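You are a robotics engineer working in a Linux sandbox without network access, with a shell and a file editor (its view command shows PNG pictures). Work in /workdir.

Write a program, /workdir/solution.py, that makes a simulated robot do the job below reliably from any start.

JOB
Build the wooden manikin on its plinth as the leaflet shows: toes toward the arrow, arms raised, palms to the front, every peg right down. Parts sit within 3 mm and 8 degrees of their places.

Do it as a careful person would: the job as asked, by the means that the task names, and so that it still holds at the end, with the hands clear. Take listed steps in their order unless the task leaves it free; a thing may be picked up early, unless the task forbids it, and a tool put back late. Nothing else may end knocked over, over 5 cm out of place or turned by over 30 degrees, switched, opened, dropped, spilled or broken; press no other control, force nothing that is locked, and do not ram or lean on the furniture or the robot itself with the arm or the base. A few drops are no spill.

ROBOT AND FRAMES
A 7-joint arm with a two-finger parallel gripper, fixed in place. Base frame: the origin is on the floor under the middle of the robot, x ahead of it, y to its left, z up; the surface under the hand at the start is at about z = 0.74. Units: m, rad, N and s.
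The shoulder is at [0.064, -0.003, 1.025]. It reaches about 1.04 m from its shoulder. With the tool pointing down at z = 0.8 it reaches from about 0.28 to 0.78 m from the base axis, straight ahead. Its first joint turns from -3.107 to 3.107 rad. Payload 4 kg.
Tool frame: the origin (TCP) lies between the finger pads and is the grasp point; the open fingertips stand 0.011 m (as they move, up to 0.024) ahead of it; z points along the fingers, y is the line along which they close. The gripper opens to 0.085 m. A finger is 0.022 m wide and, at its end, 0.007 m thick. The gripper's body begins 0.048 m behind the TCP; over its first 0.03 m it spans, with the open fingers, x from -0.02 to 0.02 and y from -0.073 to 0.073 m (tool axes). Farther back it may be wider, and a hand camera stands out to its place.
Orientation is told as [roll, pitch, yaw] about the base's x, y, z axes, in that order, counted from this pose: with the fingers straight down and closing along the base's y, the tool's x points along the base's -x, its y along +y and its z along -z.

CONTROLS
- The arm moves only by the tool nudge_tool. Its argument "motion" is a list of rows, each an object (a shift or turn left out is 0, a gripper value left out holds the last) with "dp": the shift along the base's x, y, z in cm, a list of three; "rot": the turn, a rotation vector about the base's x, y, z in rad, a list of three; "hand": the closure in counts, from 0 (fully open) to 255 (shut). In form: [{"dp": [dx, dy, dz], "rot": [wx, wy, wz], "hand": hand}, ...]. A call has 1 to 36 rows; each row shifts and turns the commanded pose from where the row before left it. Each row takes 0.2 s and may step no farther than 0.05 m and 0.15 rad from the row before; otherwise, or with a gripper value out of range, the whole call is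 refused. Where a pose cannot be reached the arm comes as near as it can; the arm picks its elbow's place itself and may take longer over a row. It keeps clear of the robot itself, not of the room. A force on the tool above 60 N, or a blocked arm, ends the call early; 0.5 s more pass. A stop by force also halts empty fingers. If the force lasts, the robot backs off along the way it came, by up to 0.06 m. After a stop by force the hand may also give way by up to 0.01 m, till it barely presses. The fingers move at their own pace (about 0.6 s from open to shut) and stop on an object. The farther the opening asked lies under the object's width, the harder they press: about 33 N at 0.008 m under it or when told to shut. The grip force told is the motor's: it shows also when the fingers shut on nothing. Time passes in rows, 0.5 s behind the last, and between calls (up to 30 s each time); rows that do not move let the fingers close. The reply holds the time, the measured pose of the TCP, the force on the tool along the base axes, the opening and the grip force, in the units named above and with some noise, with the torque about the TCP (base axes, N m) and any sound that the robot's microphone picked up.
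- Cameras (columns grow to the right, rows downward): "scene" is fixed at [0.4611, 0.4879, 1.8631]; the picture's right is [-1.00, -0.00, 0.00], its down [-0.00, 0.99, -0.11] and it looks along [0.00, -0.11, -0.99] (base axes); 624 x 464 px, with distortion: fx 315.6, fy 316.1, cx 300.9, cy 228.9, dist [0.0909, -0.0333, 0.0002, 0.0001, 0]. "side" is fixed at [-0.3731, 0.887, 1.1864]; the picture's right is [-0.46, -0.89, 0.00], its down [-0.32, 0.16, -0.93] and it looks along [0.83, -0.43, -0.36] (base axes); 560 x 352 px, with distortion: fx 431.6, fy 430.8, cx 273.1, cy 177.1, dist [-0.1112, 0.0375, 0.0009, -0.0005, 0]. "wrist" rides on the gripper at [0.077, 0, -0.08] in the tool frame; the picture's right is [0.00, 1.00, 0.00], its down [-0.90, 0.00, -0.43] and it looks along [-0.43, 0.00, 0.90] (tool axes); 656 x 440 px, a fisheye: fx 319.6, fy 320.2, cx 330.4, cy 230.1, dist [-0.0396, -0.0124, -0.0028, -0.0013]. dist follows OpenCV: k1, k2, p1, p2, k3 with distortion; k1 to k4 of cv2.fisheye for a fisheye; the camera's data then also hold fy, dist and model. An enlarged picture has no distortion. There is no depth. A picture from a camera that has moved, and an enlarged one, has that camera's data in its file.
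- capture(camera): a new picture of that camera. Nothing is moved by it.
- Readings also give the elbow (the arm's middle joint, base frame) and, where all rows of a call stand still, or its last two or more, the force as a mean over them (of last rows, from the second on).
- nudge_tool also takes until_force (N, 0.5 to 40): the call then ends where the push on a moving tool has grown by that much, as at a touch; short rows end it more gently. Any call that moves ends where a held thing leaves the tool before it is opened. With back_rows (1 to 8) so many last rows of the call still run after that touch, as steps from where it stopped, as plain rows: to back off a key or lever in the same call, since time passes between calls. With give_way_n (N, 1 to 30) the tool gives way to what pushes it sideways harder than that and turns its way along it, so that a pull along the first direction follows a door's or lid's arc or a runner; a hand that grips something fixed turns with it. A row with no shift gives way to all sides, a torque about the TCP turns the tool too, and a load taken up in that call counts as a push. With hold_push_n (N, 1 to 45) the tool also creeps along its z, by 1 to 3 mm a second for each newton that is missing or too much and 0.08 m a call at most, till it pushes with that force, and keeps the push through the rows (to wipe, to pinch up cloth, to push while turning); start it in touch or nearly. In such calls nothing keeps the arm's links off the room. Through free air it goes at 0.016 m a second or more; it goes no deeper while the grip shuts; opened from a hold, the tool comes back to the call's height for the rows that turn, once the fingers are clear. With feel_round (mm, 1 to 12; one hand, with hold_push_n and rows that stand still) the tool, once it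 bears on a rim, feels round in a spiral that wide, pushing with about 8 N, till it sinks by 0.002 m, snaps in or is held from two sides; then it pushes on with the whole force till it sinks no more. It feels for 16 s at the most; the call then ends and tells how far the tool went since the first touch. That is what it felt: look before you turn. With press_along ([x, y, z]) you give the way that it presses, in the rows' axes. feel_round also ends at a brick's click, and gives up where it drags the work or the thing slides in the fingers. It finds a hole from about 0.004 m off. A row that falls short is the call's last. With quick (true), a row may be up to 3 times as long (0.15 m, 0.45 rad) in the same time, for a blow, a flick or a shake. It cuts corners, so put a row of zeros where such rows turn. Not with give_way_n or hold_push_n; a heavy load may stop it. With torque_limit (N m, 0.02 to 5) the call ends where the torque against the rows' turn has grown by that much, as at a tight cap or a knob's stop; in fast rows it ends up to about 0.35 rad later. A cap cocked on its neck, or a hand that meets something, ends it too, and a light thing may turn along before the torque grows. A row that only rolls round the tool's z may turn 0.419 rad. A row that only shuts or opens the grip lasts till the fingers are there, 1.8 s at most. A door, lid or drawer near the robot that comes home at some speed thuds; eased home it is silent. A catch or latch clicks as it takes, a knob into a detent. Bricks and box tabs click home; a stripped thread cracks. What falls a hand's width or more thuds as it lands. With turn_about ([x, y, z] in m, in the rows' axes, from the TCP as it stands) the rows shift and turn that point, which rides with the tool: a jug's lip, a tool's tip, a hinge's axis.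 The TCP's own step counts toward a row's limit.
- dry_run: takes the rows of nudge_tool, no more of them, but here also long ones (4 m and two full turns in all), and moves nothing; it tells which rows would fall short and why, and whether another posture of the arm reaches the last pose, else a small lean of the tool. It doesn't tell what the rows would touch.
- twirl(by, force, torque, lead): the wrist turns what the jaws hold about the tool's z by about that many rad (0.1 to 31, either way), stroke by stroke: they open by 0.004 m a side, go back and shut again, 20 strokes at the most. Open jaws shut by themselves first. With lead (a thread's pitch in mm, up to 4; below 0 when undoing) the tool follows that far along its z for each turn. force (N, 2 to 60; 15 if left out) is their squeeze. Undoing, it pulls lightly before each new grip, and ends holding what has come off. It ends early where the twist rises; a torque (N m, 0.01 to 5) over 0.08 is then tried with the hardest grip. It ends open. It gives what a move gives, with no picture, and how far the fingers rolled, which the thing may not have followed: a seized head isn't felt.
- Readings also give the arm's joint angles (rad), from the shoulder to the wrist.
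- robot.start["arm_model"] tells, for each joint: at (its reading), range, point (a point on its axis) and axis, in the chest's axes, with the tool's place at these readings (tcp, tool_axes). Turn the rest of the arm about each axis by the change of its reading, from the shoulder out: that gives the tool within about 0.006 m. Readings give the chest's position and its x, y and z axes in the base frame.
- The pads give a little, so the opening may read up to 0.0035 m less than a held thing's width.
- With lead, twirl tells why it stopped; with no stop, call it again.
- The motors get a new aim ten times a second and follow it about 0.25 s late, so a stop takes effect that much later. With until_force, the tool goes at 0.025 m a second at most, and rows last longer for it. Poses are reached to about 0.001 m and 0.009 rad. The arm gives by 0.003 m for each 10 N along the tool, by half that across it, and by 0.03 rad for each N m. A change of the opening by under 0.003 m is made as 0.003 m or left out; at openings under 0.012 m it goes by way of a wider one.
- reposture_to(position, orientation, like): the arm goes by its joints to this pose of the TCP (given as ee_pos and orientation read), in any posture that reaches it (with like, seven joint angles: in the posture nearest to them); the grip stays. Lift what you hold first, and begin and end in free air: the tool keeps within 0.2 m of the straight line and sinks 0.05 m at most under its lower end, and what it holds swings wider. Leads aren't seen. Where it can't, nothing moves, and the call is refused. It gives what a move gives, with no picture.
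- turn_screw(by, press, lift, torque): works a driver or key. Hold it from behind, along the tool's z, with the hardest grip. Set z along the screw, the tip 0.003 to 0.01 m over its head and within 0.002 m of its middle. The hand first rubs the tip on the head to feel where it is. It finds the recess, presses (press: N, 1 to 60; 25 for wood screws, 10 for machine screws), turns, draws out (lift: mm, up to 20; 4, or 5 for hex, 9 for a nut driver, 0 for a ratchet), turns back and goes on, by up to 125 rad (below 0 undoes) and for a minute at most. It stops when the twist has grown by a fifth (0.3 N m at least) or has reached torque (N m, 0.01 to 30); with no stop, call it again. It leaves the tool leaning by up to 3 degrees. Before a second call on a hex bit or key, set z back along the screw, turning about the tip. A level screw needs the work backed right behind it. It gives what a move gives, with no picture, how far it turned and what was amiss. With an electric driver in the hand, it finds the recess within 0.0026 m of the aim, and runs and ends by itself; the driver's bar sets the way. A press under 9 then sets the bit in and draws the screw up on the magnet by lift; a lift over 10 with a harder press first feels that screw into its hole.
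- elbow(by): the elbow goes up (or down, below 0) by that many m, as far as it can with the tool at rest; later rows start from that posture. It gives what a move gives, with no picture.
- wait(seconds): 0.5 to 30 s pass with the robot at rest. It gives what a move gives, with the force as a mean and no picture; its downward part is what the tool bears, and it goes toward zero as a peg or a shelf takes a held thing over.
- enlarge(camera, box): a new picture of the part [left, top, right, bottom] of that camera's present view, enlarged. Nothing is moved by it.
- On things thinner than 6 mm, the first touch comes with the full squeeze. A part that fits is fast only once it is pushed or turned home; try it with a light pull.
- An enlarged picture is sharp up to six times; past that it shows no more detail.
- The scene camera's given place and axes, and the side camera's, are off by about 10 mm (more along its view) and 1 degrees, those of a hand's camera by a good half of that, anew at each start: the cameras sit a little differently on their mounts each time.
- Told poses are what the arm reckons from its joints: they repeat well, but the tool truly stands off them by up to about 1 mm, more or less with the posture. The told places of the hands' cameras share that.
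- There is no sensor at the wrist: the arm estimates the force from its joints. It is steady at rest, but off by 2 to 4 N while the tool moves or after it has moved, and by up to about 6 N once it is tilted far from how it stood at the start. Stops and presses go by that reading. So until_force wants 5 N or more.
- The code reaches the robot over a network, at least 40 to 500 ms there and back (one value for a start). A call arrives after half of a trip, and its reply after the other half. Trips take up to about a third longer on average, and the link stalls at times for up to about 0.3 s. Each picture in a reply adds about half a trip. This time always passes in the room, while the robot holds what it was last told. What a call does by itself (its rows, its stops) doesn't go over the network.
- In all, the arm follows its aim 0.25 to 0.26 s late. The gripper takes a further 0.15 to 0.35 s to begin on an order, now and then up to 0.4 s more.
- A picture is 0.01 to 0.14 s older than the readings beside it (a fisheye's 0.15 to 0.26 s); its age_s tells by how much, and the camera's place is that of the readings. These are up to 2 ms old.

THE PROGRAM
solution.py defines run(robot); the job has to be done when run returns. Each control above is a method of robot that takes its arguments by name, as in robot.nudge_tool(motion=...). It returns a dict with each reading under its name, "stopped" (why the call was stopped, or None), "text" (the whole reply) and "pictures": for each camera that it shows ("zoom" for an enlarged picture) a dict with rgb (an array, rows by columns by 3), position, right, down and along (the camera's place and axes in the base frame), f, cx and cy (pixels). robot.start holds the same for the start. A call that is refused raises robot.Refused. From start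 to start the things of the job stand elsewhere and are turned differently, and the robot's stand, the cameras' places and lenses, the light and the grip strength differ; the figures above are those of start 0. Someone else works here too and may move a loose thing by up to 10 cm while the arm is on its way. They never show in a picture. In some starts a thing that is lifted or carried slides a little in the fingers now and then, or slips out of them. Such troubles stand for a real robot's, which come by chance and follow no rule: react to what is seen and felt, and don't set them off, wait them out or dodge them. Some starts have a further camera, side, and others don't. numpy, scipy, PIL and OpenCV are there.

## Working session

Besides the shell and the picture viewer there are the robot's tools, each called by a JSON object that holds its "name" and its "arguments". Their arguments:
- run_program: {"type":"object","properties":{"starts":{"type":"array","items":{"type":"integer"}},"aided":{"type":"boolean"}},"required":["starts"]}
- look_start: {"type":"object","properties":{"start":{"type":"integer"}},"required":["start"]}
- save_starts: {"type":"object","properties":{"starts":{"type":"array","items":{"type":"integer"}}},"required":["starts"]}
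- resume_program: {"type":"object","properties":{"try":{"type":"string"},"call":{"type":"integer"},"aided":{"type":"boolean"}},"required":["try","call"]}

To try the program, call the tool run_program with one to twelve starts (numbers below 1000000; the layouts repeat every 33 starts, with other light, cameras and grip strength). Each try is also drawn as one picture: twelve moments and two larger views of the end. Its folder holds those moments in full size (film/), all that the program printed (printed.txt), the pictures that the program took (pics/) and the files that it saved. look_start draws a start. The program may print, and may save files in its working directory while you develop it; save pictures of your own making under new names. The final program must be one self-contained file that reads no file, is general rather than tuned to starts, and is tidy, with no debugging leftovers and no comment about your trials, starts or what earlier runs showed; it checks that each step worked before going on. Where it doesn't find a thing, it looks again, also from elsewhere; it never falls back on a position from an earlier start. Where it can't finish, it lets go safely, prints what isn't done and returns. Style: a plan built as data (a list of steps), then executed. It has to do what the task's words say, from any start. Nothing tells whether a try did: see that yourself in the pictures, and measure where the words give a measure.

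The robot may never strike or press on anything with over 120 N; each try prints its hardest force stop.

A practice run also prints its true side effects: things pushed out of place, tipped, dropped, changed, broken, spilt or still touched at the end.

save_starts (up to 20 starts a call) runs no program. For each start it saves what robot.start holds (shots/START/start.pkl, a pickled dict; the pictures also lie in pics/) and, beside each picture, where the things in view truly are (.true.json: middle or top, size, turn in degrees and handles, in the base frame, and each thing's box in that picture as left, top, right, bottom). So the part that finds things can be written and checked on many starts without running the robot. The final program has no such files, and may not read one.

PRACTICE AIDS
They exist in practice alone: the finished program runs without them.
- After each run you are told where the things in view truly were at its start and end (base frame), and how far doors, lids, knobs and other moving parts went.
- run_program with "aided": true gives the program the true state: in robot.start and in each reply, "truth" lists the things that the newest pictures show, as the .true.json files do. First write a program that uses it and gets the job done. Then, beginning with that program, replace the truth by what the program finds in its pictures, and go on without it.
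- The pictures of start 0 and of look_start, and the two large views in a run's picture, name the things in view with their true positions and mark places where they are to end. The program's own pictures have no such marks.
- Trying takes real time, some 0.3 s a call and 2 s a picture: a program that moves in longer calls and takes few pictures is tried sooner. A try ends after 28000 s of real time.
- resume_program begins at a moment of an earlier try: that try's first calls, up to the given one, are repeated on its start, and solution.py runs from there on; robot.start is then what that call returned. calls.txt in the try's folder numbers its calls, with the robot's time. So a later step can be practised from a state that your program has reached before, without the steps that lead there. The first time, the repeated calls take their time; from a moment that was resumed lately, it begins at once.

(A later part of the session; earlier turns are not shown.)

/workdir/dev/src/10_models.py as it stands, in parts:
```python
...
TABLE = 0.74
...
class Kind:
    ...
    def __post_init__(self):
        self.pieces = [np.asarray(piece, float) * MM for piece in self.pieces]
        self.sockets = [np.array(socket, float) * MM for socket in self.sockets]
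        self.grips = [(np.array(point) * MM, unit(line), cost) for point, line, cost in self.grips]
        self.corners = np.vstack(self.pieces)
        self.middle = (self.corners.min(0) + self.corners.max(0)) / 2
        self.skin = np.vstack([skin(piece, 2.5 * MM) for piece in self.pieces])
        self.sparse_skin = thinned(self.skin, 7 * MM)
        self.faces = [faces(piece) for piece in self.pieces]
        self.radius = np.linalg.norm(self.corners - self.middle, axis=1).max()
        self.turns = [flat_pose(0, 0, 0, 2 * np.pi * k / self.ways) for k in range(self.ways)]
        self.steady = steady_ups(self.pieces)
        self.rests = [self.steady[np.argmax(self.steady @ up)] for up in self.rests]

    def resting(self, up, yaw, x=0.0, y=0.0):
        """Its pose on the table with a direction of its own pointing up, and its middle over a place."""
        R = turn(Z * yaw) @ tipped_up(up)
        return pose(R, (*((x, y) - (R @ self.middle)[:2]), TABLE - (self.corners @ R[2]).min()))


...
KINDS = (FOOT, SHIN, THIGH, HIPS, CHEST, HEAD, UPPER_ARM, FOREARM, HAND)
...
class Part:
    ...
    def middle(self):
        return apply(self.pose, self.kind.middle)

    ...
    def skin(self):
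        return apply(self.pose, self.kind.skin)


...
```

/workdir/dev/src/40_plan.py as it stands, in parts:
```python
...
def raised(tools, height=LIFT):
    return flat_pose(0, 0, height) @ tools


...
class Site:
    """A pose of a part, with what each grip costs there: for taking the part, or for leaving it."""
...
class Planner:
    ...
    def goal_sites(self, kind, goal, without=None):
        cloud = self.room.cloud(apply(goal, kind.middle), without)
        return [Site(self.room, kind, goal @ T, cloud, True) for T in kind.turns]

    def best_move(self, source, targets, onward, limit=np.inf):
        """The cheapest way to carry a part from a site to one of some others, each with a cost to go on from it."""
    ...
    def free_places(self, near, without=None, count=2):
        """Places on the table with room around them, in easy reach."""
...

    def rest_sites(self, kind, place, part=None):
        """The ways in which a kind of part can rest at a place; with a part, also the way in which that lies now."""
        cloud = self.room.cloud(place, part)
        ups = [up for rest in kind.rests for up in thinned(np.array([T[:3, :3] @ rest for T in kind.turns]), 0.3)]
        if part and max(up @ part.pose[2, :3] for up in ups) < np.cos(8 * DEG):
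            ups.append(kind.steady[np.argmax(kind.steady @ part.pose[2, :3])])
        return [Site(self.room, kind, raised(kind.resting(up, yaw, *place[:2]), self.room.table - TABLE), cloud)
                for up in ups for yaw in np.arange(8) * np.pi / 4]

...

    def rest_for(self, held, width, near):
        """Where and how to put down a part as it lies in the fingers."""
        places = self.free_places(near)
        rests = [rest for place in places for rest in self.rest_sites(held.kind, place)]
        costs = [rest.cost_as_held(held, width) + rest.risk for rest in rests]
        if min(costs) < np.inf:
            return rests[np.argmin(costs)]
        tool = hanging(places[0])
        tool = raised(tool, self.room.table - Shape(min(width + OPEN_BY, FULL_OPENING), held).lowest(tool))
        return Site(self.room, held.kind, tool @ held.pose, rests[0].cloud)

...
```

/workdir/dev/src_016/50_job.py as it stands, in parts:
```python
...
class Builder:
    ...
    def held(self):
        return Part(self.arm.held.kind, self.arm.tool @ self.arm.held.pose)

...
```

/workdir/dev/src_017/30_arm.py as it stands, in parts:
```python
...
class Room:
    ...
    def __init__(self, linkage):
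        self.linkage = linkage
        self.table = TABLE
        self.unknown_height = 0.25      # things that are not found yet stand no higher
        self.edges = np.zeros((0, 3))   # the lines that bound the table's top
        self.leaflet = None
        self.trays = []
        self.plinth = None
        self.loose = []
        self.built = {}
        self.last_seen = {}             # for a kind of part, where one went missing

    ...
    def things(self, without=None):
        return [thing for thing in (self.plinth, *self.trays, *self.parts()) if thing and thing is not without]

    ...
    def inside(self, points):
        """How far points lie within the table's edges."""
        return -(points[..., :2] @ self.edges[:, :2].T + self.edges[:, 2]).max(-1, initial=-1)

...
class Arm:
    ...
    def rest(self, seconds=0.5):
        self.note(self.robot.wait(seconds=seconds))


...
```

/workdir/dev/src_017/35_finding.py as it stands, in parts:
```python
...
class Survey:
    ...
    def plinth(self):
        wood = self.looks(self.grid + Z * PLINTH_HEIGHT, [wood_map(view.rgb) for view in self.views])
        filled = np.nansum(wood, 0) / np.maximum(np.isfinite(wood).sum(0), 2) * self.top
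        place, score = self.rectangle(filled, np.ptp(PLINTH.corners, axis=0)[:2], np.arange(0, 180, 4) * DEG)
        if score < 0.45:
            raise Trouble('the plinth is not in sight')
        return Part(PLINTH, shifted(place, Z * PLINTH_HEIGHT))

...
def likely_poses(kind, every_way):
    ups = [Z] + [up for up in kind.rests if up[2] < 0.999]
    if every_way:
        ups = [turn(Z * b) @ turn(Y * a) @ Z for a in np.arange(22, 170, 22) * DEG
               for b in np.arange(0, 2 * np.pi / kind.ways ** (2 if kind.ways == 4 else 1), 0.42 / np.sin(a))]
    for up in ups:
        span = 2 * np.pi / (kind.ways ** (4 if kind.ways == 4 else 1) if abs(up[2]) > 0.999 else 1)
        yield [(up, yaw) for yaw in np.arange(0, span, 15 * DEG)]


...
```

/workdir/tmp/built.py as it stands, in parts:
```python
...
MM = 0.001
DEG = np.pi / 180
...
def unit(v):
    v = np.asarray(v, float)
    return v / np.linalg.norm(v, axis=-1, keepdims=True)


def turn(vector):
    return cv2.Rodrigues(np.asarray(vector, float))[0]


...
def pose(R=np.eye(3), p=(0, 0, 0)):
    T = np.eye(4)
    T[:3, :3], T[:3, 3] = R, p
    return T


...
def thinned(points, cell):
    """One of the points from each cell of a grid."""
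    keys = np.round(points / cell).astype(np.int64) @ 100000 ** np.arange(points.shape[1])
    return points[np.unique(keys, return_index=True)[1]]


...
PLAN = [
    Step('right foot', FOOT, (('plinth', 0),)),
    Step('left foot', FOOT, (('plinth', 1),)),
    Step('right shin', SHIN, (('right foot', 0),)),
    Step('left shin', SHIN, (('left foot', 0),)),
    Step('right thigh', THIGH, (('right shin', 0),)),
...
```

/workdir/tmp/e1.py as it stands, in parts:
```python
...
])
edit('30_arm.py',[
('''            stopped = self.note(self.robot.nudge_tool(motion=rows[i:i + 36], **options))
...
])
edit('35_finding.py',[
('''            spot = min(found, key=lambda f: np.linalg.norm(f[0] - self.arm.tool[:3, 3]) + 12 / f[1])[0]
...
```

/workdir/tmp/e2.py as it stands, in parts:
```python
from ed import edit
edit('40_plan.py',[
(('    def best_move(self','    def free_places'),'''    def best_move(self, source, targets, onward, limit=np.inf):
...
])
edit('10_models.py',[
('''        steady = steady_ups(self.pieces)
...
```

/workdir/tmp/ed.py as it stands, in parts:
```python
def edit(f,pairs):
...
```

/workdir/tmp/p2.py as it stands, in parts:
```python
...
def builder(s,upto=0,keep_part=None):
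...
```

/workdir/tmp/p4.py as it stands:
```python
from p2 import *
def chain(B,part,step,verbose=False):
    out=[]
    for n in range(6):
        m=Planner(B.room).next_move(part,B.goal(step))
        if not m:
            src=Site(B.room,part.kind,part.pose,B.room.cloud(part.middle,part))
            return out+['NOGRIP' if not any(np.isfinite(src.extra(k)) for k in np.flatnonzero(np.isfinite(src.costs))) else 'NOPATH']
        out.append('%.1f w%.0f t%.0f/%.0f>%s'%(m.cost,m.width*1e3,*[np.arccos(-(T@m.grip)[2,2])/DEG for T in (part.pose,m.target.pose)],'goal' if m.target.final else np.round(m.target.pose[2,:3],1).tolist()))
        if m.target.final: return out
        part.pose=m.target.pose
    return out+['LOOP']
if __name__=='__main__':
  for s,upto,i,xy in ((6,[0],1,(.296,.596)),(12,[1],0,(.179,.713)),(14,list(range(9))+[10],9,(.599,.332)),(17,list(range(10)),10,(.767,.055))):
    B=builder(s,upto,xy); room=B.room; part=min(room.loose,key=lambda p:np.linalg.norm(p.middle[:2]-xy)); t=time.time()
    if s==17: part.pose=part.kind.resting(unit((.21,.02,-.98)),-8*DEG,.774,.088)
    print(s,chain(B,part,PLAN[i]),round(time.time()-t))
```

```bash
cd /workdir/tmp; cat > e3.py <<'E'
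from ed import edit
edit('40_plan.py',[
(('    def rest_sites(self','    def rest_for'),'''    def sites(self, kind, ups, place, without=None):
        """The poses of a part on the table at a place, with each of some directions of its own pointing up."""
        cloud = self.room.cloud(place, without)
        return [Site(self.room, kind, raised(kind.resting(up, yaw, *place[:2]), self.room.table - TABLE), cloud)
                for up in ups for yaw in np.arange(8) * np.pi / 4]

    def next_move(self, part, goal):
        """The next thing to do with a loose part: into its place if that goes well, else to a better rest."""
        kind, source = part.kind, Site(self.room, part.kind, part.pose, self.room.cloud(part.middle, part))
        goals = self.goal_sites(kind, goal, part)
        best = self.best_move(source, goals, np.zeros(len(goals)))
        if best and best.cost < 3.2 or not self.best_move(source, [source], [0]):
            return best
        ups = list(kind.rests)
        if max(up @ part.pose[2, :3] for up in ups) < np.cos(8 * DEG):
            ups.append(kind.steady[np.argmax(kind.steady @ part.pose[2, :3])])
        places = self.free_places(part.middle, part)
        for place in places:
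            rests = self.sites(kind, ups, place, part)
            targets, onward = goals, np.zeros(len(goals))
            for _ in range(4):
                moves = [self.best_move(rest, targets, onward) for rest in rests]
                targets = goals + rests
                onward = np.r_[np.zeros(len(goals)),
                               [move.cost + rest.risk if move else np.inf for rest, move in zip(rests, moves)]]
                best = self.best_move(source, targets, onward, best.cost if best else np.inf) or best
                if best:
                    return best
        return self.tumble(source, self.sites(kind, thinned(unit(self.room.chance.normal(size=(99, 3))), 0.8), places[0], part))

    def tumble(self, source, sites):
        """A last resort: the part is turned as nearly upright as a grip allows, and then left to settle as it may."""
        return self.best_move(source, sites, [15 - 4 * site.pose[2, 2] for site in sites])

'''),
('rests = [rest for place in places for rest in self.rest_sites(held.kind, place)]','rests = [rest for place in places for rest in self.sites(held.kind, held.kind.rests, place)]'),
])
edit('10_models.py',[
('''        self.rests = [self.steady[np.argmax(self.steady @ up)] for up in self.rests]''','''        self.lies = [self.steady[np.argmax(self.steady @ up)] for up in self.rests]
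        self.rests = thinned(np.array([T[:3, :3] @ up for up in self.lies for T in self.turns]), 0.3)'''),
])
edit('35_finding.py',[('[up for up in kind.rests if up[2] < 0.999]','[up for up in kind.lies if up[2] < 0.999]')])
edit('30_arm.py',[('''        self.last_seen = {}   ''','''        self.chance = np.random.default_rng(0)
        self.last_seen = {}   ''')])
E
python3 e3.py
cat > p6.py <<'E'
from p4 import *
rng=np.random.default_rng(int(sys.argv[1])); rooms=[int(f[:-4]) for f in os.listdir('/workdir/rooms')]; T0=time.time(); N=0
def real_rests(k):
    hulls=[ConvexHull(p) for p in k.pieces]; w=np.average([skin(p,3*MM).mean(0) for p in k.pieces],0,[h.volume for h in hulls]); out=[]
    for u in thinned(k.steady,.15):
        h=lambda v:(w@v-(k.corners@v).min()); a=np.cross(u,unit((.3,.5,.7)))
        m=min(max(h(turn(turn(u*b)@unit(a)*t)@u) for t in np.arange(1,13)*2*DEG)-h(u) for b in np.arange(12)*np.pi/6)
        if m>.3*MM: out.append(u)
    return out+[u for u in k.lies if u[2]<.99]*2
RR={k:real_rests(k) for k in KINDS}
while time.time()-T0<float(sys.argv[2]):
    s=rng.choice(rooms); i=rng.integers(15); B=builder(s,int(i)); room=B.room; step=PLAN[i]
    c=[p for p in room.loose if p.kind is step.kind]
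    if not c: continue
    part=c[0]; m=part.middle; cloud=np.vstack([t.skin[::3] for t in room.things(part) if t.skin[:,2].min()<TABLE+.03]+[skin(room.leaflet,.005)]); tree=cKDTree(cloud[:,:2])
    for _ in range(100):
        up=RR[step.kind][rng.integers(len(RR[step.kind]))]; part.pose=raised(step.kind.resting(up,rng.uniform(0,7),*(m[:2]+rng.uniform(-.07,.07,2))),room.table-TABLE)
        gap=tree.query(part.skin[:,:2])[0].min()
        if gap>.0025 and room.inside(part.skin).min()>.01: break
    t=time.time(); r=np.hypot(*part.middle[:2]); pl=np.linalg.norm((part.middle-room.plinth.middle)[:2]); P0=part.pose; o=chain(B,part,step); N+=1
    if len(o)>2 or 'goal' not in o[-1]: print(s,i,step.name,np.round(up,1).tolist(),'gap %.0f r %.2f pl %.2f'%(gap*1e3,r,pl),'%d'%len(o),o[-1] if 'goal' not in o[-1] else '',o[0][:4],'%.0fs'%(time.time()-t),flush=True)
    if 'goal' not in o[-1]: pickle.dump((s,i,P0),open('/workdir/tmp/fail_%s_%d.pkl'%(sys.argv[1],N),'wb'))
print(N)
E
python3 p4.py | tail -1; (python3 p6.py 1 200 > b1.txt & python3 p6.py 2 200 > b2.txt; wait); cat b1.txt b2.txt
```

```text
17 ['17.5 w16 t18/45>[1.0, -0.0, -0.3]', '2.6 w16 t44/70>goal'] 4
3 13 right hand [-0.1, 1.0, -0.0] gap 5 r 0.47 pl 0.11 1 NOGRIP NOGR 0s
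15 0 right foot [-1.0, -0.1, 0.0] gap 5 r 0.76 pl 0.20 4  13.5 3s
1 1 left foot [1.0, -0.1, 0.0] gap 59 r 0.76 pl 0.47 4  14.5 2s
17 6 hips [0.1, -1.0, -0.1] gap 50 r 0.84 pl 0.48 3  8.3  1s
12 14 left hand [-0.1, 1.0, -0.0] gap 20 r 0.52 pl 0.36 1 NOGRIP NOGR 0s
6 1 left foot [0.3, 0.5, -0.8] gap 36 r 0.65 pl 0.15 3  16.4 6s
4 2 right shin [-0.0, -0.0, -1.0] gap 24 r 0.41 pl 0.17 3  7.8  2s
12 3 left shin [-0.8, 0.6, 0.0] gap 7 r 0.53 pl 0.22 1 NOGRIP NOGR 0s
6 6 hips [-0.1, 1.0, -0.1] gap 25 r 0.74 pl 0.37 3  7.4  1s
0 10 left upper arm [0.2, -0.6, -0.8] gap 5 r 0.84 pl 0.43 3  17.3 5s
1 12 left forearm [-0.9, -0.5, -0.0] gap 198 r 0.88 pl 0.38 1 NOGRIP NOGR 0s
0 9 right upper arm [-0.5, 0.1, 0.9] gap 3 r 0.59 pl 0.18 1 NOGRIP NOGR 2s
9 14 left hand [-0.1, 1.0, -0.0] gap 14 r 0.48 pl 0.27 1 NOGRIP NOGR 0s
1 14 left hand [-0.1, 1.0, -0.0] gap 34 r 0.37 pl 0.19 1 NOGRIP NOGR 0s
0 1 left foot [0.3, 0.5, -0.8] gap 17 r 0.67 pl 0.11 3  16.4 5s
0 14 left hand [-0.1, 1.0, -0.0] gap 113 r 0.45 pl 0.20 1 NOGRIP NOGR 0s
14 14 left hand [-0.1, 1.0, -0.0] gap 117 r 0.62 pl 0.40 1 NOGRIP NOGR 0s
1 14 left hand [-0.1, 1.0, -0.0] gap 41 r 0.36 pl 0.18 1 NOGRIP NOGR 0s
12 14 left hand [0.1, -1.0, -0.0] gap 20 r 0.56 pl 0.41 1 NOGRIP NOGR 0s
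12 13 right hand [-0.1, 1.0, -0.0] gap 44 r 0.77 pl 0.48 1 NOGRIP NOGR 0s
12 1 left foot [1.0, -0.1, 0.0] gap 39 r 0.87 pl 0.50 1 NOGRIP NOGR 0s
3 12 left forearm [-0.1, 1.0, -0.0] gap 40 r 0.71 pl 0.21 1 NOPATH NOPA 3s
0 6 hips [0.1, -1.0, -0.1] gap 14 r 0.90 pl 0.47 4  11.2 1s
3 13 right hand [-0.1, 1.0, -0.0] gap 21 r 0.54 pl 0.11 1 NOGRIP NOGR 0s
3 9 right upper arm [0.2, -0.6, -0.8] gap 3 r 0.52 pl 0.24 1 NOGRIP NOGR 0s
6 13 right hand [-0.1, 1.0, -0.0] gap 20 r 0.52 pl 0.36 1 NOGRIP NOGR 0s
9 9 right upper arm [-0.1, 0.9, 0.3] gap 0 r 0.63 pl 0.09 1 NOGRIP NOGR 0s
12 3 left shin [-0.0, -0.0, -1.0] gap 3 r 0.54 pl 0.26 3  8.7  4s
17 14 left hand [0.1, -1.0, -0.0] gap 101 r 0.44 pl 0.17 1 NOGRIP NOGR 0s
15 3 left shin [-0.1, -1.0, 0.0] gap 3 r 0.57 pl 0.27 1 NOGRIP NOGR 0s
14 14 left hand [-0.1, 1.0, -0.0] gap 35 r 0.66 pl 0.29 1 NOGRIP NOGR 0s
9 1 left foot [1.0, -0.1, 0.0] gap 20 r 0.76 pl 0.50 4  13.1 3s
17 12 left forearm [-0.1, -1.0, -0.0] gap 50 r 0.85 pl 0.37 1 NOGRIP NOGR 0s
17 6 hips [0.0, 0.0, -1.0] gap 54 r 0.80 pl 0.47 3  8.8  1s
0 6 hips [-0.1, 1.0, -0.1] gap 46 r 0.91 pl 0.49 1 NOGRIP NOGR 0s
9 1 left foot [-0.3, 0.5, -0.8] gap 81 r 0.83 pl 0.55 1 NOGRIP NOGR 0s
1 13 right hand [-0.1, 1.0, -0.0] gap 64 r 0.66 pl 0.14 1 NOGRIP NOGR 0s
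6 1 left foot [-1.0, -0.1, 0.0] gap 30 r 0.68 pl 0.12 4  12.6 4s
9 13 right hand [-0.1, 1.0, -0.0] gap 23 r 0.73 pl 0.14 1 NOGRIP NOGR 0s
3 14 left hand [-0.1, 1.0, -0.0] gap 43 r 0.79 pl 0.39 1 NOGRIP NOGR 0s
1 13 right hand [-0.1, 1.0, -0.0] gap 52 r 0.70 pl 0.19 1 NOGRIP NOGR 0s
14 14 left hand [-0.1, 1.0, -0.0] gap 16 r 0.54 pl 0.29 1 NOGRIP NOGR 0s
6 1 left foot [0.3, 0.5, -0.8] gap 40 r 0.69 pl 0.20 3  16.3 5s
17 0 right foot [-1.0, -0.1, 0.0] gap 15 r 0.56 pl 0.12 3  9.4  2s
0 14 left hand [-0.1, 1.0, -0.0] gap 104 r 0.46 pl 0.18 1 NOGRIP NOGR 0s
4 13 right hand [-0.1, 1.0, -0.0] gap 98 r 0.76 pl 0.29 1 NOGRIP NOGR 0s
17 1 left foot [-1.0, -0.1, 0.0] gap 3 r 0.62 pl 0.13 1 NOGRIP NOGR 0s
0 9 right upper arm [0.2, 0.6, -0.8] gap 0 r 0.65 pl 0.20 1 NOGRIP NOGR 0s
15 13 right hand [-0.1, 1.0, -0.0] gap 68 r 0.75 pl 0.17 1 NOGRIP NOGR 0s
9 6 hips [-0.1, 1.0, -0.1] gap 10 r 0.65 pl 0.18 1 NOGRIP NOGR 0s
4 13 right hand [0.1, -1.0, -0.0] gap 146 r 0.82 pl 0.36 1 NOGRIP NOGR 0s
6 13 right hand [-0.1, 1.0, -0.0] gap 22 r 0.52 pl 0.37 1 NOGRIP NOGR 0s
17 12 left forearm [-0.6, -0.8, -0.0] gap 64 r 0.84 pl 0.33 1 NOGRIP NOGR 0s
0 10 left upper arm [0.2, 0.6, -0.8] gap 3 r 0.74 pl 0.42 3  17.6 7s
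9 13 right hand [-0.1, 1.0, -0.0] gap 13 r 0.78 pl 0.19 1 NOGRIP NOGR 0s
14 13 right hand [-0.1, 1.0, -0.0] gap 11 r 0.61 pl 0.08 1 NOGRIP NOGR 0s
0 14 left hand [-0.1, 1.0, -0.0] gap 87 r 0.50 pl 0.15 1 NOGRIP NOGR 0s
14 13 right hand [-0.1, 1.0, -0.0] gap 86 r 0.57 pl 0.17 1 NOGRIP NOGR 0s
17 2 right shin [0.9, -0.5, 0.0] gap 0 r 0.67 pl 0.26 1 NOGRIP NOGR 1s
14 9 right upper arm [0.2, -0.6, -0.8] gap 4 r 0.63 pl 0.12 3  17.2 5s
6 6 hips [-0.1, 1.0, -0.1] gap 37 r 0.76 pl 0.37 3  7.8  1s
14 9 right upper arm [0.2, 0.6, -0.8] gap 14 r 0.65 pl 0.12 4  16.6 3s
3 13 right hand [-0.1, 1.0, -0.0] gap 5 r 0.50 pl 0.12 1 NOGRIP NOGR 0s
17 9 right upper arm [0.2, 0.6, -0.8] gap 5 r 0.59 pl 0.25 1 NOPATH NOPA 4s
4 14 left hand [-0.1, 1.0, -0.0] gap 49 r 0.58 pl 0.40 1 NOGRIP NOGR 0s
12 14 left hand [0.1, -1.0, -0.0] gap 55 r 0.47 pl 0.37 1 NOGRIP NOGR 0s
151
4 13 right hand [0.1, -1.0, -0.0] gap 112 r 0.80 pl 0.37 1 NOGRIP NOGR 0s
17 12 left forearm [-0.1, -1.0, -0.0] gap 24 r 0.83 pl 0.37 1 NOPATH NOPA 3s
1 14 left hand [-0.1, 1.0, -0.0] gap 16 r 0.39 pl 0.18 1 NOGRIP NOGR 0s
9 13 right hand [-0.1, 1.0, -0.0] gap 53 r 0.74 pl 0.14 1 NOGRIP NOGR 0s
9 9 right upper arm [0.2, 0.6, -0.8] gap 0 r 0.58 pl 0.09 1 NOGRIP NOGR 0s
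14 13 right hand [-0.1, 1.0, -0.0] gap 32 r 0.63 pl 0.14 1 NOGRIP NOGR 0s
0 13 right hand [0.1, -1.0, -0.0] gap 109 r 0.58 pl 0.42 1 NOGRIP NOGR 0s
4 9 right upper arm [0.2, 0.0, -1.0] gap 3 r 0.54 pl 0.31 1 NOGRIP NOGR 0s
4 0 right foot [1.0, -0.1, 0.0] gap 56 r 0.35 pl 0.18 4  12.8 4s
1 6 hips [0.1, -1.0, -0.1] gap 11 r 0.60 pl 0.13 3  7.3  1s
17 13 right hand [0.1, -1.0, -0.0] gap 15 r 0.55 pl 0.13 1 NOGRIP NOGR 0s
12 10 left upper arm [0.2, 0.0, -1.0] gap 7 r 0.53 pl 0.17 3  18.4 6s
17 10 left upper arm [0.2, 0.6, -0.8] gap 69 r 0.74 pl 0.48 3  17.6 8s
9 6 hips [-0.1, 1.0, -0.1] gap 39 r 0.69 pl 0.15 3  7.3  1s
3 14 left hand [0.1, -1.0, -0.0] gap 64 r 0.80 pl 0.48 1 NOGRIP NOGR 0s
6 0 right foot [1.0, -0.1, 0.0] gap 21 r 0.67 pl 0.22 3  9.1  2s
17 14 left hand [-0.1, 1.0, -0.0] gap 79 r 0.47 pl 0.15 1 NOGRIP NOGR 0s
9 13 right hand [-0.1, 1.0, -0.0] gap 49 r 0.78 pl 0.19 1 NOGRIP NOGR 0s
12 13 right hand [-0.1, 1.0, -0.0] gap 70 r 0.78 pl 0.47 1 NOGRIP NOGR 0s
4 0 right foot [1.0, -0.1, 0.0] gap 18 r 0.40 pl 0.14 3  9.1  5s
3 0 right foot [1.0, -0.1, 0.0] gap 44 r 0.50 pl 0.43 3  9.1  3s
1 14 left hand [-0.1, 1.0, -0.0] gap 20 r 0.39 pl 0.19 1 NOGRIP NOGR 0s
14 9 right upper arm [0.2, -0.6, -0.8] gap 4 r 0.73 pl 0.11 4  16.3 8s
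6 14 left hand [0.1, -1.0, -0.0] gap 73 r 0.50 pl 0.16 1 NOGRIP NOGR 0s
12 13 right hand [-0.1, 1.0, -0.0] gap 86 r 0.79 pl 0.47 1 NOGRIP NOGR 0s
9 14 left hand [-0.1, 1.0, -0.0] gap 21 r 0.59 pl 0.31 1 NOGRIP NOGR 0s
9 6 hips [-0.1, 1.0, -0.1] gap 28 r 0.74 pl 0.19 3  7.6  1s
12 1 left foot [0.3, 0.5, -0.8] gap 12 r 0.87 pl 0.49 1 NOGRIP NOGR 0s
3 12 left forearm [0.8, 0.6, -0.0] gap 64 r 0.77 pl 0.28 1 NOPATH NOPA 3s
9 9 right upper arm [-0.5, 0.0, 0.9] gap 3 r 0.55 pl 0.17 1 NOGRIP NOGR 2s
6 14 left hand [-0.1, 1.0, -0.0] gap 55 r 0.46 pl 0.22 1 NOGRIP NOGR 0s
9 13 right hand [0.1, -1.0, -0.0] gap 49 r 0.76 pl 0.17 1 NOGRIP NOGR 0s
6 9 right upper arm [0.2, 0.6, -0.8] gap 10 r 0.54 pl 0.16 1 NOPATH NOPA 4s
17 6 hips [-0.1, 1.0, -0.1] gap 24 r 0.79 pl 0.45 3  7.7  1s
17 9 right upper arm [-0.5, -0.1, 0.9] gap 5 r 0.62 pl 0.12 1 NOGRIP NOGR 1s
9 14 left hand [-0.1, 1.0, -0.0] gap 20 r 0.58 pl 0.27 1 NOGRIP NOGR 0s
12 14 left hand [-0.1, 1.0, -0.0] gap 65 r 0.47 pl 0.37 1 NOGRIP NOGR 0s
6 12 left forearm [-0.1, 1.0, -0.0] gap 97 r 0.81 pl 0.18 1 NOGRIP NOGR 0s
3 13 right hand [-0.1, 1.0, -0.0] gap 5 r 0.54 pl 0.07 1 NOGRIP NOGR 0s
9 14 left hand [-0.1, 1.0, -0.0] gap 80 r 0.56 pl 0.35 1 NOGRIP NOGR 0s
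17 13 right hand [-0.1, 1.0, -0.0] gap 17 r 0.50 pl 0.11 1 NOGRIP NOGR 0s
1 2 right shin [1.0, -0.3, 0.0] gap 5 r 0.48 pl 0.37 1 NOGRIP NOGR 0s
14 14 left hand [0.1, -1.0, -0.0] gap 46 r 0.61 pl 0.34 1 NOGRIP NOGR 0s
153
```

```bash
cd /workdir; ls; wc -l dev/src/*.py dev/*.py; ls tmp | head -100
```

```text
dev
pics
rooms
runs
shots
solution.py
start0
tmp
   131 dev/src/00_head.py
   208 dev/src/10_models.py
   383 dev/src/20_vision.py
   357 dev/src/30_arm.py
   393 dev/src/35_finding.py
   209 dev/src/40_plan.py
   434 dev/src/50_job.py
    99 dev/base.py
    10 dev/brief.py
    44 dev/collect.py
     5 dev/data.py
    29 dev/devhead.py
    26 dev/dv.py
    60 dev/exp1.py
    20 dev/exp2.py
    29 dev/exp3.py
    11 dev/exp4.py
    26 dev/exp5.py
    97 dev/fitshape.py
     8 dev/lib.py
   126 dev/mock.py
    14 dev/mont.py
    84 dev/shp.py
  2803 total
a.png
all_scene.png
all_side.png
all_wrist.png
b.png
b1.txt
b2.txt
built.py
c.py
c2.py
c3.py
c4.py
c5.py
col.pkl
conv.py
e1.py
e2.py
e3.py
ed.py
fail_1_100.pkl
fail_1_101.pkl
fail_1_108.pkl
fail_1_110.pkl
fail_1_112.pkl
fail_1_115.pkl
fail_1_116.pkl
fail_1_118.pkl
fail_1_119.pkl
fail_1_121.pkl
fail_1_122.pkl
fail_1_126.pkl
fail_1_127.pkl
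fail_1_130.pkl
fail_1_131.pkl
fail_1_132.pkl
fail_1_14.pkl
fail_1_144.pkl
fail_1_148.pkl
fail_1_149.pkl
fail_1_150.pkl
fail_1_2.pkl
fail_1_30.pkl
fail_1_31.pkl
fail_1_32.pkl
fail_1_34.pkl
fail_1_38.pkl
fail_1_43.pkl
fail_1_45.pkl
fail_1_49.pkl
fail_1_50.pkl
fail_1_54.pkl
fail_1_55.pkl
fail_1_60.pkl
fail_1_64.pkl
fail_1_67.pkl
fail_1_7.pkl
fail_1_72.pkl
fail_1_77.pkl
fail_1_78.pkl
fail_1_84.pkl
fail_1_86.pkl
fail_1_89.pkl
fail_1_91.pkl
fail_1_93.pkl
fail_1_97.pkl
fail_1_99.pkl
fail_2_10.pkl
fail_2_104.pkl
fail_2_110.pkl
fail_2_112.pkl
fail_2_120.pkl
fail_2_127.pkl
fail_2_129.pkl
fail_2_133.pkl
fail_2_138.pkl
fail_2_141.pkl
fail_2_142.pkl
fail_2_143.pkl
fail_2_148.pkl
fail_2_18.pkl
fail_2_20.pkl
fail_2_21.pkl
fail_2_22.pkl
fail_2_30.pkl
fail_2_34.pkl
fail_2_4.pkl
fail_2_46.pkl
fail_2_48.pkl
fail_2_49.pkl
fail_2_53.pkl
fail_2_66.pkl
fail_2_71.pkl
fail_2_73.pkl
fail_2_83.pkl
fail_2_9.pkl
fail_2_93.pkl
fail_2_96.pkl
fail_2_97.pkl
fit0.png
fit1.png
```

```bash
cd /workdir; cat dev/src/00_head.py dev/src/10_models.py
```

```text
"""Builds the wooden manikin on its plinth, in the leaflet's order.

The hand camera is calibrated on the plinth, and every part is found by fitting its outline to
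enlarged pictures. Each step of PLAN takes one part, measures it in the fingers, pushes its peg
home and looks whether it sits. Lengths are in metres, except in the part drawings (millimetres).
Poses are 4 x 4 matrices in the base frame.
"""
import copy
import itertools
from dataclasses import dataclass
from functools import cached_property, lru_cache

import cv2
import numpy as np
from scipy import ndimage
from scipy.spatial import ConvexHull, cKDTree
from scipy.spatial.transform import Rotation

MM = 0.001
DEG = np.pi / 180
X, Y, Z = np.eye(3)
DOWN = np.diag([-1.0, 1.0, -1.0])


class Trouble(Exception):
    """A step did not work, and may be tried again."""


# ---------------------------------------------------------------- geometry

def unit(v):
    v = np.asarray(v, float)
    return v / np.linalg.norm(v, axis=-1, keepdims=True)


def turn(vector):
    return cv2.Rodrigues(np.asarray(vector, float))[0]


def turn_vector(R):
    return Rotation.from_matrix(R).as_rotvec()


def pose(R=np.eye(3), p=(0, 0, 0)):
    T = np.eye(4)
    T[:3, :3], T[:3, 3] = R, p
    return T


def flat_pose(x, y, z, yaw=0.0):
    return pose(turn(Z * yaw), (x, y, z))


def inverse(T):
    return pose(T[:3, :3].T, -T[:3, :3].T @ T[:3, 3])


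def apply(T, points):
    return np.asarray(points) @ T[:3, :3].T + T[:3, 3]


def shifted(T, shift):
    return pose(T[:3, :3], T[:3, 3] + shift)


def moved(T, step, pivot):
    """A pose turned about a pivot by a step's first half, and shifted by its second."""
    R = turn(step[:3])
    return pose(R @ T[:3, :3], R @ (T[:3, 3] - pivot) + pivot + step[3:])


def difference(A, B):
    """The turn vector and the shift that lead from pose B to pose A."""
    return turn_vector(A[:3, :3] @ B[:3, :3].T), A[:3, 3] - B[:3, 3]


def tipped_up(direction):
    """The shortest turn that takes a direction to the vertical."""
    direction = unit(direction)
    axis = np.cross(direction, Z)
    sine = np.linalg.norm(axis)
    return turn((axis / sine if sine > 1e-9 else X) * np.arctan2(sine, direction[2]))


def heading(v):
    return float(np.arctan2(v[1], v[0]))


def wrapped(angle, period=2 * np.pi):
    return (angle + period / 2) % period - period / 2


def thinned(points, cell):
    """One of the points from each cell of a grid."""
    keys = np.round(points / cell).astype(np.int64) @ 100000 ** np.arange(points.shape[1])
    return points[np.unique(keys, return_index=True)[1]]


def box_corners(low, high):
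    return np.array(list(itertools.product(*zip(low, high))), float)


def skin(corners, cell):
    """Points all over the convex hull of some corners."""
    points = [corners]
    for a, b, c in corners[ConvexHull(corners).simplices]:
        n = int(max(np.linalg.norm([b - a, c - a, c - b], axis=1)) / cell * 1.5) + 1
        i, j = np.triu_indices(n + 1)
        points.append(a + np.outer(i, b - a) / n + np.outer(j - i, c - a) / n)
    return thinned(np.vstack(points), cell)


def faces(corners):
    """The planes (normal, offset) that bound the convex hull of some corners."""
    planes = ConvexHull(corners).equations
    return planes[np.unique(np.round(planes * (300, 300, 300, 20000)), axis=0, return_index=True)[1]]


def beyond(planes, points):
    """How far points lie outside a convex solid; less than the truth off its edges."""
    return (points @ planes[:, :3].T + planes[:, 3]).max(-1)


def crosses(planes, eye, points):
    """Whether the line of sight to each point runs through a convex solid."""
    start = planes[:, :3] @ eye + planes[:, 3]
    rate = (points - eye) @ planes[:, :3].T + 1e-12
    share = -start / rate
    enter = np.where(rate < 0, share, 0).max(1)
    return enter < np.where(rate > 0, share, 1).min(1).clip(None, 1)


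# ---------------------------------------------------------------- the parts
# A part's origin is the root of its peg, z runs up the figure and the figure faces -y.

TABLE = 0.74
TRAY_HEIGHT = 17.5 * MM
PLINTH_HEIGHT = 20 * MM
PEG = 10.5 * MM
LEAFLET = np.array([(x, y, z) for y in (-0.22, 0.22) for x, z in ((-0.008, 0), (0.15, 0.25), (0.24, 0.25), (0.24, 0))])
MOUTH, BORE, CHAMFER = 3.75 * MM, 2.95 * MM, 0.8 * MM


def turned(rings, squash=1.0):
    """A turned piece from (height, radius) pairs; squash flattens it from front to back."""
    a = np.arange(32) * np.pi / 16
    return np.vstack([np.c_[r * np.cos(a), r * squash * np.sin(a), np.full(32, z)] for z, r in rings])


def ball(x, z, radius, top):
    a = np.linspace(-1.5, np.arcsin((top - z) / radius), 13)
    return turned(zip(z + radius * np.sin(a), radius * np.cos(a))) + X * x


def peg(x=0):
    return np.vstack([box_corners((x - 3, -3, -10.1), (x + 3, 3, 0)),
                      box_corners((x - 2.6, -2.6, -10.5), (x + 2.6, 2.6, -10.1))])


def shoe(sections, bevel=1.8):
    """A bevelled block from (y, half width at the sole, half width at the top, height) sections."""
    points = []
    for i, (y, sole, top, height) in enumerate(sections):
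        inward = -1 if i == 0 else 1 if i == len(sections) - 1 else 0
        for width, z, up in ((sole, 0, 1), (top, height, -1)):
            for a, b, c in bevel * np.array([(0, 1, 1), (1, 1, 0), (1, 0, 1), (.3, 1, .3), (.42, .42, .42)]):
                points += [(side * (width - a), y + inward * b, z + up * c) for side in (-1, 1)]
    return np.array(points)


def steady_ups(pieces):
    """The directions that can point up when a body of convex pieces rests on a flat top."""
    hulls = [ConvexHull(piece) for piece in pieces]
    weight = np.average([skin(piece, 3 * MM).mean(0) for piece in pieces], 0, [hull.volume for hull in hulls])
    hull = ConvexHull(np.vstack(pieces))
    spokes, normals = hull.points[hull.simplices] - weight, hull.equations[:, :3]
    sides = np.einsum('ijk,ik->ij', np.cross(spokes, np.roll(spokes, 1, 1)), normals)
    return -normals[(sides > -1e-9).all(1) | (sides < 1e-9).all(1)]


@dataclass(eq=False)
class Kind:
    name: str
    pieces: list      # convex pieces
    sockets: list     # the middle of each socket's mouth
    ways: int         # in how many turns about z it looks the same
    rests: list       # directions that point up when it lies or stands on a flat top
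    grips: list       # (point, closing line, cost)

    def __post_init__(self):
        self.pieces = [np.asarray(piece, float) * MM for piece in self.pieces]
        self.sockets = [np.array(socket, float) * MM for socket in self.sockets]
        self.grips = [(np.array(point) * MM, unit(line), cost) for point, line, cost in self.grips]
        self.corners = np.vstack(self.pieces)
        self.middle = (self.corners.min(0) + self.corners.max(0)) / 2
        self.skin = np.vstack([skin(piece, 2.5 * MM) for piece in self.pieces])
        self.sparse_skin = thinned(self.skin, 7 * MM)
        self.faces = [faces(piece) for piece in self.pieces]
        self.radius = np.linalg.norm(self.corners - self.middle, axis=1).max()
        self.turns = [flat_pose(0, 0, 0, 2 * np.pi * k / self.ways) for k in range(self.ways)]
        self.steady = steady_ups(self.pieces)
        self.lies = [self.steady[np.argmax(self.steady @ up)] for up in self.rests]
        self.rests = thinned(np.array([T[:3, :3] @ up for up in self.lies for T in self.turns]), 0.3)

    def resting(self, up, yaw, x=0.0, y=0.0):
        """Its pose on the table with a direction of its own pointing up, and its middle over a place."""
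        R = turn(Z * yaw) @ tipped_up(up)
        return pose(R, (*((x, y) - (R @ self.middle)[:2]), TABLE - (self.corners @ R[2]).min()))


def all_round(point, cost, axis=Z):
    """Grips across a round piece, closing from any side."""
    return [(point, turn(unit(axis) * a) @ Y, cost) for a in np.arange(12) * np.pi / 12]


END_TO_END = ((0, 0, 10), Z, 1.0)

TRAYS = [Kind(name, [box_corners((-x / 2, -y / 2, -TRAY_HEIGHT / MM), (x / 2, y / 2, 0))], [], 2, [Z], [])
         for name, x, y in (('long tray', 250, 150), ('short tray', 230, 150), ('small tray', 110, 50))]
PLINTH = Kind('plinth', [box_corners((-70, -52.5, -20), (70, 52.5, 0))],
              [(-17, 7.5, 0), (17, 7.5, 0)], 1, [Z], [])
ARROW = np.array([(-12, -38, 0), (12, -38, 0), (0, -50, 0)]) * MM
FOOT = Kind('foot',
            [shoe([(11, 7, 6.7, 14.3), (-8.1, 8.2, 7.8, 14.4), (-28.1, 10.2, 9.7, 8.7), (-40.2, 6.5, 6.2, 5.8)]),
             ball(0, 21.2, 8, 26), peg()],
            [(0, 0, 26)], 1, [(0, .28, .96), X, -X, (0, -.83, .56), -Y],
            [((0, -2, 8), X, 0), ((0, -27, 4.5), X, 0.6), ((0, 0, 3.5), Y, 0.8), END_TO_END,
             ((0, -18, 6), (0, -.14, 1), 0.8), ((0, -27, 4.5), (0, -.13, 1), 0.8), *all_round((0, 0, 21.2), 0.6)])
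SHIN = Kind('shin', [turned([(0, 6.25), (16, 8.45), (37.8, 9.05), (53, 7.2)]), ball(0, 58.7, 9.05, 64), peg()],
            [(0, 0, 64)], 4, [Z, X], [*all_round((0, 0, 37.8), 0), *all_round((0, 0, 58.7), 0.8), END_TO_END])
THIGH = Kind('thigh', [turned([(0, 7.85), (16.4, 11.05), (39.1, 12.2), (54.5, 9.8)]), ball(0, 59.7, 10.5, 66), peg()],
             [(0, 0, 66)], 4, [Z, X], [*all_round((0, 0, 39.1), 0), *all_round((0, 0, 59.7), 0.8), END_TO_END])
HIPS = Kind('hips',
            [turned([(0, 26.1), (6.4, 29.4), (19.7, 27.5), (23.8, 26.1), (36.5, 19.1)], .62),
             ball(0, 39, 15, 48), peg(-17), peg(17)],
            [(0, 0, 48)], 2, [Z, Y], [((0, 0, 8), Y, 0), ((0, 0, 8), X, 0.5), *all_round((0, 0, 39), 0.9)])
CHEST = Kind('chest',
             [turned([(0, 16), (8, 21), (27.4, 27.3), (36.5, 28.3), (41.4, 27), (46.6, 20.1)], .64),
              ball(0, 53.3, 8, 58), ball(-35, 43.6, 9, 49), ball(35, 43.6, 9, 49), peg()],
             [(0, 0, 58), (-35, 0, 49), (35, 0, 49)], 2, [Z, (0, 1, .21)],
             [((0, 0, 35), Y, 0), ((0, 0, 31), X, 0.6), END_TO_END, *all_round((0, 0, 53.3), 1.1)])
HEAD = Kind('head',
            [turned([(5.6, 5.9), (14.3, 12.2), (17.4, 13.8), (29.7, 16.5), (34.1, 16.7), (42.2, 13.9),
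                     (45.4, 12.05), (48.1, 8.75), (50.6, 2.5)]), turned([(0, 6.2), (6.6, 6.2)]), peg()],
            [], 4, [Z, (1, 0, .25)], [*all_round((0, 0, 32.5), 0), END_TO_END])
UPPER_ARM = Kind('upper arm',
                 [turned([(0, 7.25), (13, 8.2), (29.2, 7.15), (41.2, 5.85)]) @ turn(Y * 75.5 * DEG).T + (5.55, 0, 9.55),
                  turned([(0, 6.8), (5.9, 9.1), (9.5, 9), (14.4, 7.75), (17.9, 3.35), (18.3, .5)]),
                  ball(52, 23.7, 8, 28.5), peg()],
                 [(52, 0, 28.5)], 1,
                 [(-.45, 0, .89), *((x, side * y, z) for x, y, z in ((-.13, .93, .34), Y, (.2, .6, -.8)) for side in (1, -1))],
                 [((0, 0, 7.5), Y, 0), ((0, 0, 8), (52, 0, 15.7), 1.0), ((0, 0, 8), Z, 1.2),
                  *all_round((19, 0, 13), 0.3, (4, 0, 1)), *all_round((52, 0, 23.7), 1.5)])
FOREARM = Kind('forearm', [turned([(0, 6.45), (10.6, 7.7), (24.6, 7.55), (34.5, 6.1)]), ball(0, 41.5, 7.5, 46), peg()],
               [(0, 0, 46)], 4, [Z, X], [*all_round((0, 0, 24.6), 0), *all_round((0, 0, 41.5), 0.8), END_TO_END])
HAND = Kind('hand', [turned([(0, 7.5), (12.1, 10.8), (24.6, 10.05), (28.2, 9.1), (36, 4.05)], .55), peg()],
            [], 2, [Z, Y], [((0, 0, 19), Y, 0), ((0, 0, 17), X, 0.3), END_TO_END])
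KINDS = (FOOT, SHIN, THIGH, HIPS, CHEST, HEAD, UPPER_ARM, FOREARM, HAND)


@dataclass(eq=False)
class Part:
    kind: Kind
    pose: np.ndarray

    @property
    def middle(self):
        return apply(self.pose, self.kind.middle)

    @property
    def pieces(self):
        return [apply(self.pose, piece) for piece in self.kind.pieces]

    @property
    def skin(self):
        return apply(self.pose, self.kind.skin)


# ---------------------------------------------------------------- the gripper, in the tool's frame

FULL_OPENING = 0.085
PAD_LENGTH, PAD_WIDTH = 37.5 * MM, 22 * MM


def fingertip(opening):
    """How far the fingertips stand ahead of the TCP."""
    return np.sqrt(0.0575 ** 2 - (opening / 2 - 0.0055) ** 2) - 0.033


@lru_cache(maxsize=None)
def gripper_shape(opening_mm):
    w, tip = opening_mm / 2, fingertip(opening_mm * MM) / MM
    swing = np.arcsin((42.5 - 5.5) / 57.5) - np.arcsin((w - 5.5) / 57.5) - 0.13
    hinge = np.array([30.6 + 31.8 * np.cos(swing), -83 + 31.8 * np.sin(swing)])
    outlines = [(11, [(w, tip), (w + 7.5, tip), (w + 14.5, tip - 25), (w + 14.5, tip - 38), (w, tip - 38)]),
                (13.5, [(w + 2, tip - 37), (w + 16, tip - 33), (w + 32, tip - 47), (w + 2, tip - 50)]),
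                (20, [(w + 2, tip - 40), (w + 32, tip - 47), hinge + (7, 0), (37, -95), (7, -80)])]
    pieces = [np.array([(x, side * y, z) for x in (-half, half) for y, z in outline])
              for half, outline in outlines for side in (-1, 1)]
    pieces += [box_corners((-31, -25, -95), (31, 25, -60)),
               turned([(-85, 39), (-140, 39), (-155, 46), (-310, 46)])[::4] * (1.05, 1.05, 1),
               box_corners((-58, -18, -114), (0, 18, -74)),
               box_corners((0, -45, -165), (73, 45, -135)),
               np.vstack([box_corners((64, -14, -108), (100, 14, -83)), box_corners((30, -8, -125), (40, 8, -100))])]
    pieces = [piece * MM for piece in pieces]
    return pieces, [faces(piece) for piece in pieces]


def gripper(opening):
    """The convex pieces of the fingers, the body and the camera, and their faces."""
    return gripper_shape(round(opening / MM * 2) / 2)


class Shape:
    """The gripper and what it holds, as convex pieces that each keep a margin around them."""

    MARGINS = np.array([0, 0, 1, 1, 3, 3, 3, 8, 8, 8, 8]) * MM

    def __init__(self, opening, held=None):
        pieces, planes = gripper(opening)
        margins = list(self.MARGINS)
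        if held:
            box = apply(held.pose, box_corners(held.kind.corners.min(0), held.kind.corners.max(0)))
            pieces, planes, margins = pieces + [box], planes + [faces(box)], margins + [0]
        self.planes = np.vstack([p - (0, 0, 0, margin) for p, margin in zip(planes, margins)])
        self.starts = np.cumsum([0] + [len(p) for p in planes[:-1]])
        self.corners = np.vstack(pieces)
        self.margins = np.repeat(margins, [len(piece) for piece in pieces])
        self.low, self.high = self.corners.min(0) - 0.04, self.corners.max(0) + 0.04

    def lowest(self, tools):
        """The height of its lowest point at some tool poses."""
        return (tools[..., 2, :3] @ self.corners.T - self.margins).min(-1) + tools[..., 2, 3]

    def gap(self, points):
        """Its distance from some points in the tool's frame, up to 0.04 m."""
        points = points[((points > self.low) & (points < self.high)).all(1)]
        sides = self.planes[:, :3] @ points.T + self.planes[:, 3:]
        return np.maximum.reduceat(sides, self.starts).min(initial=0.04)
```

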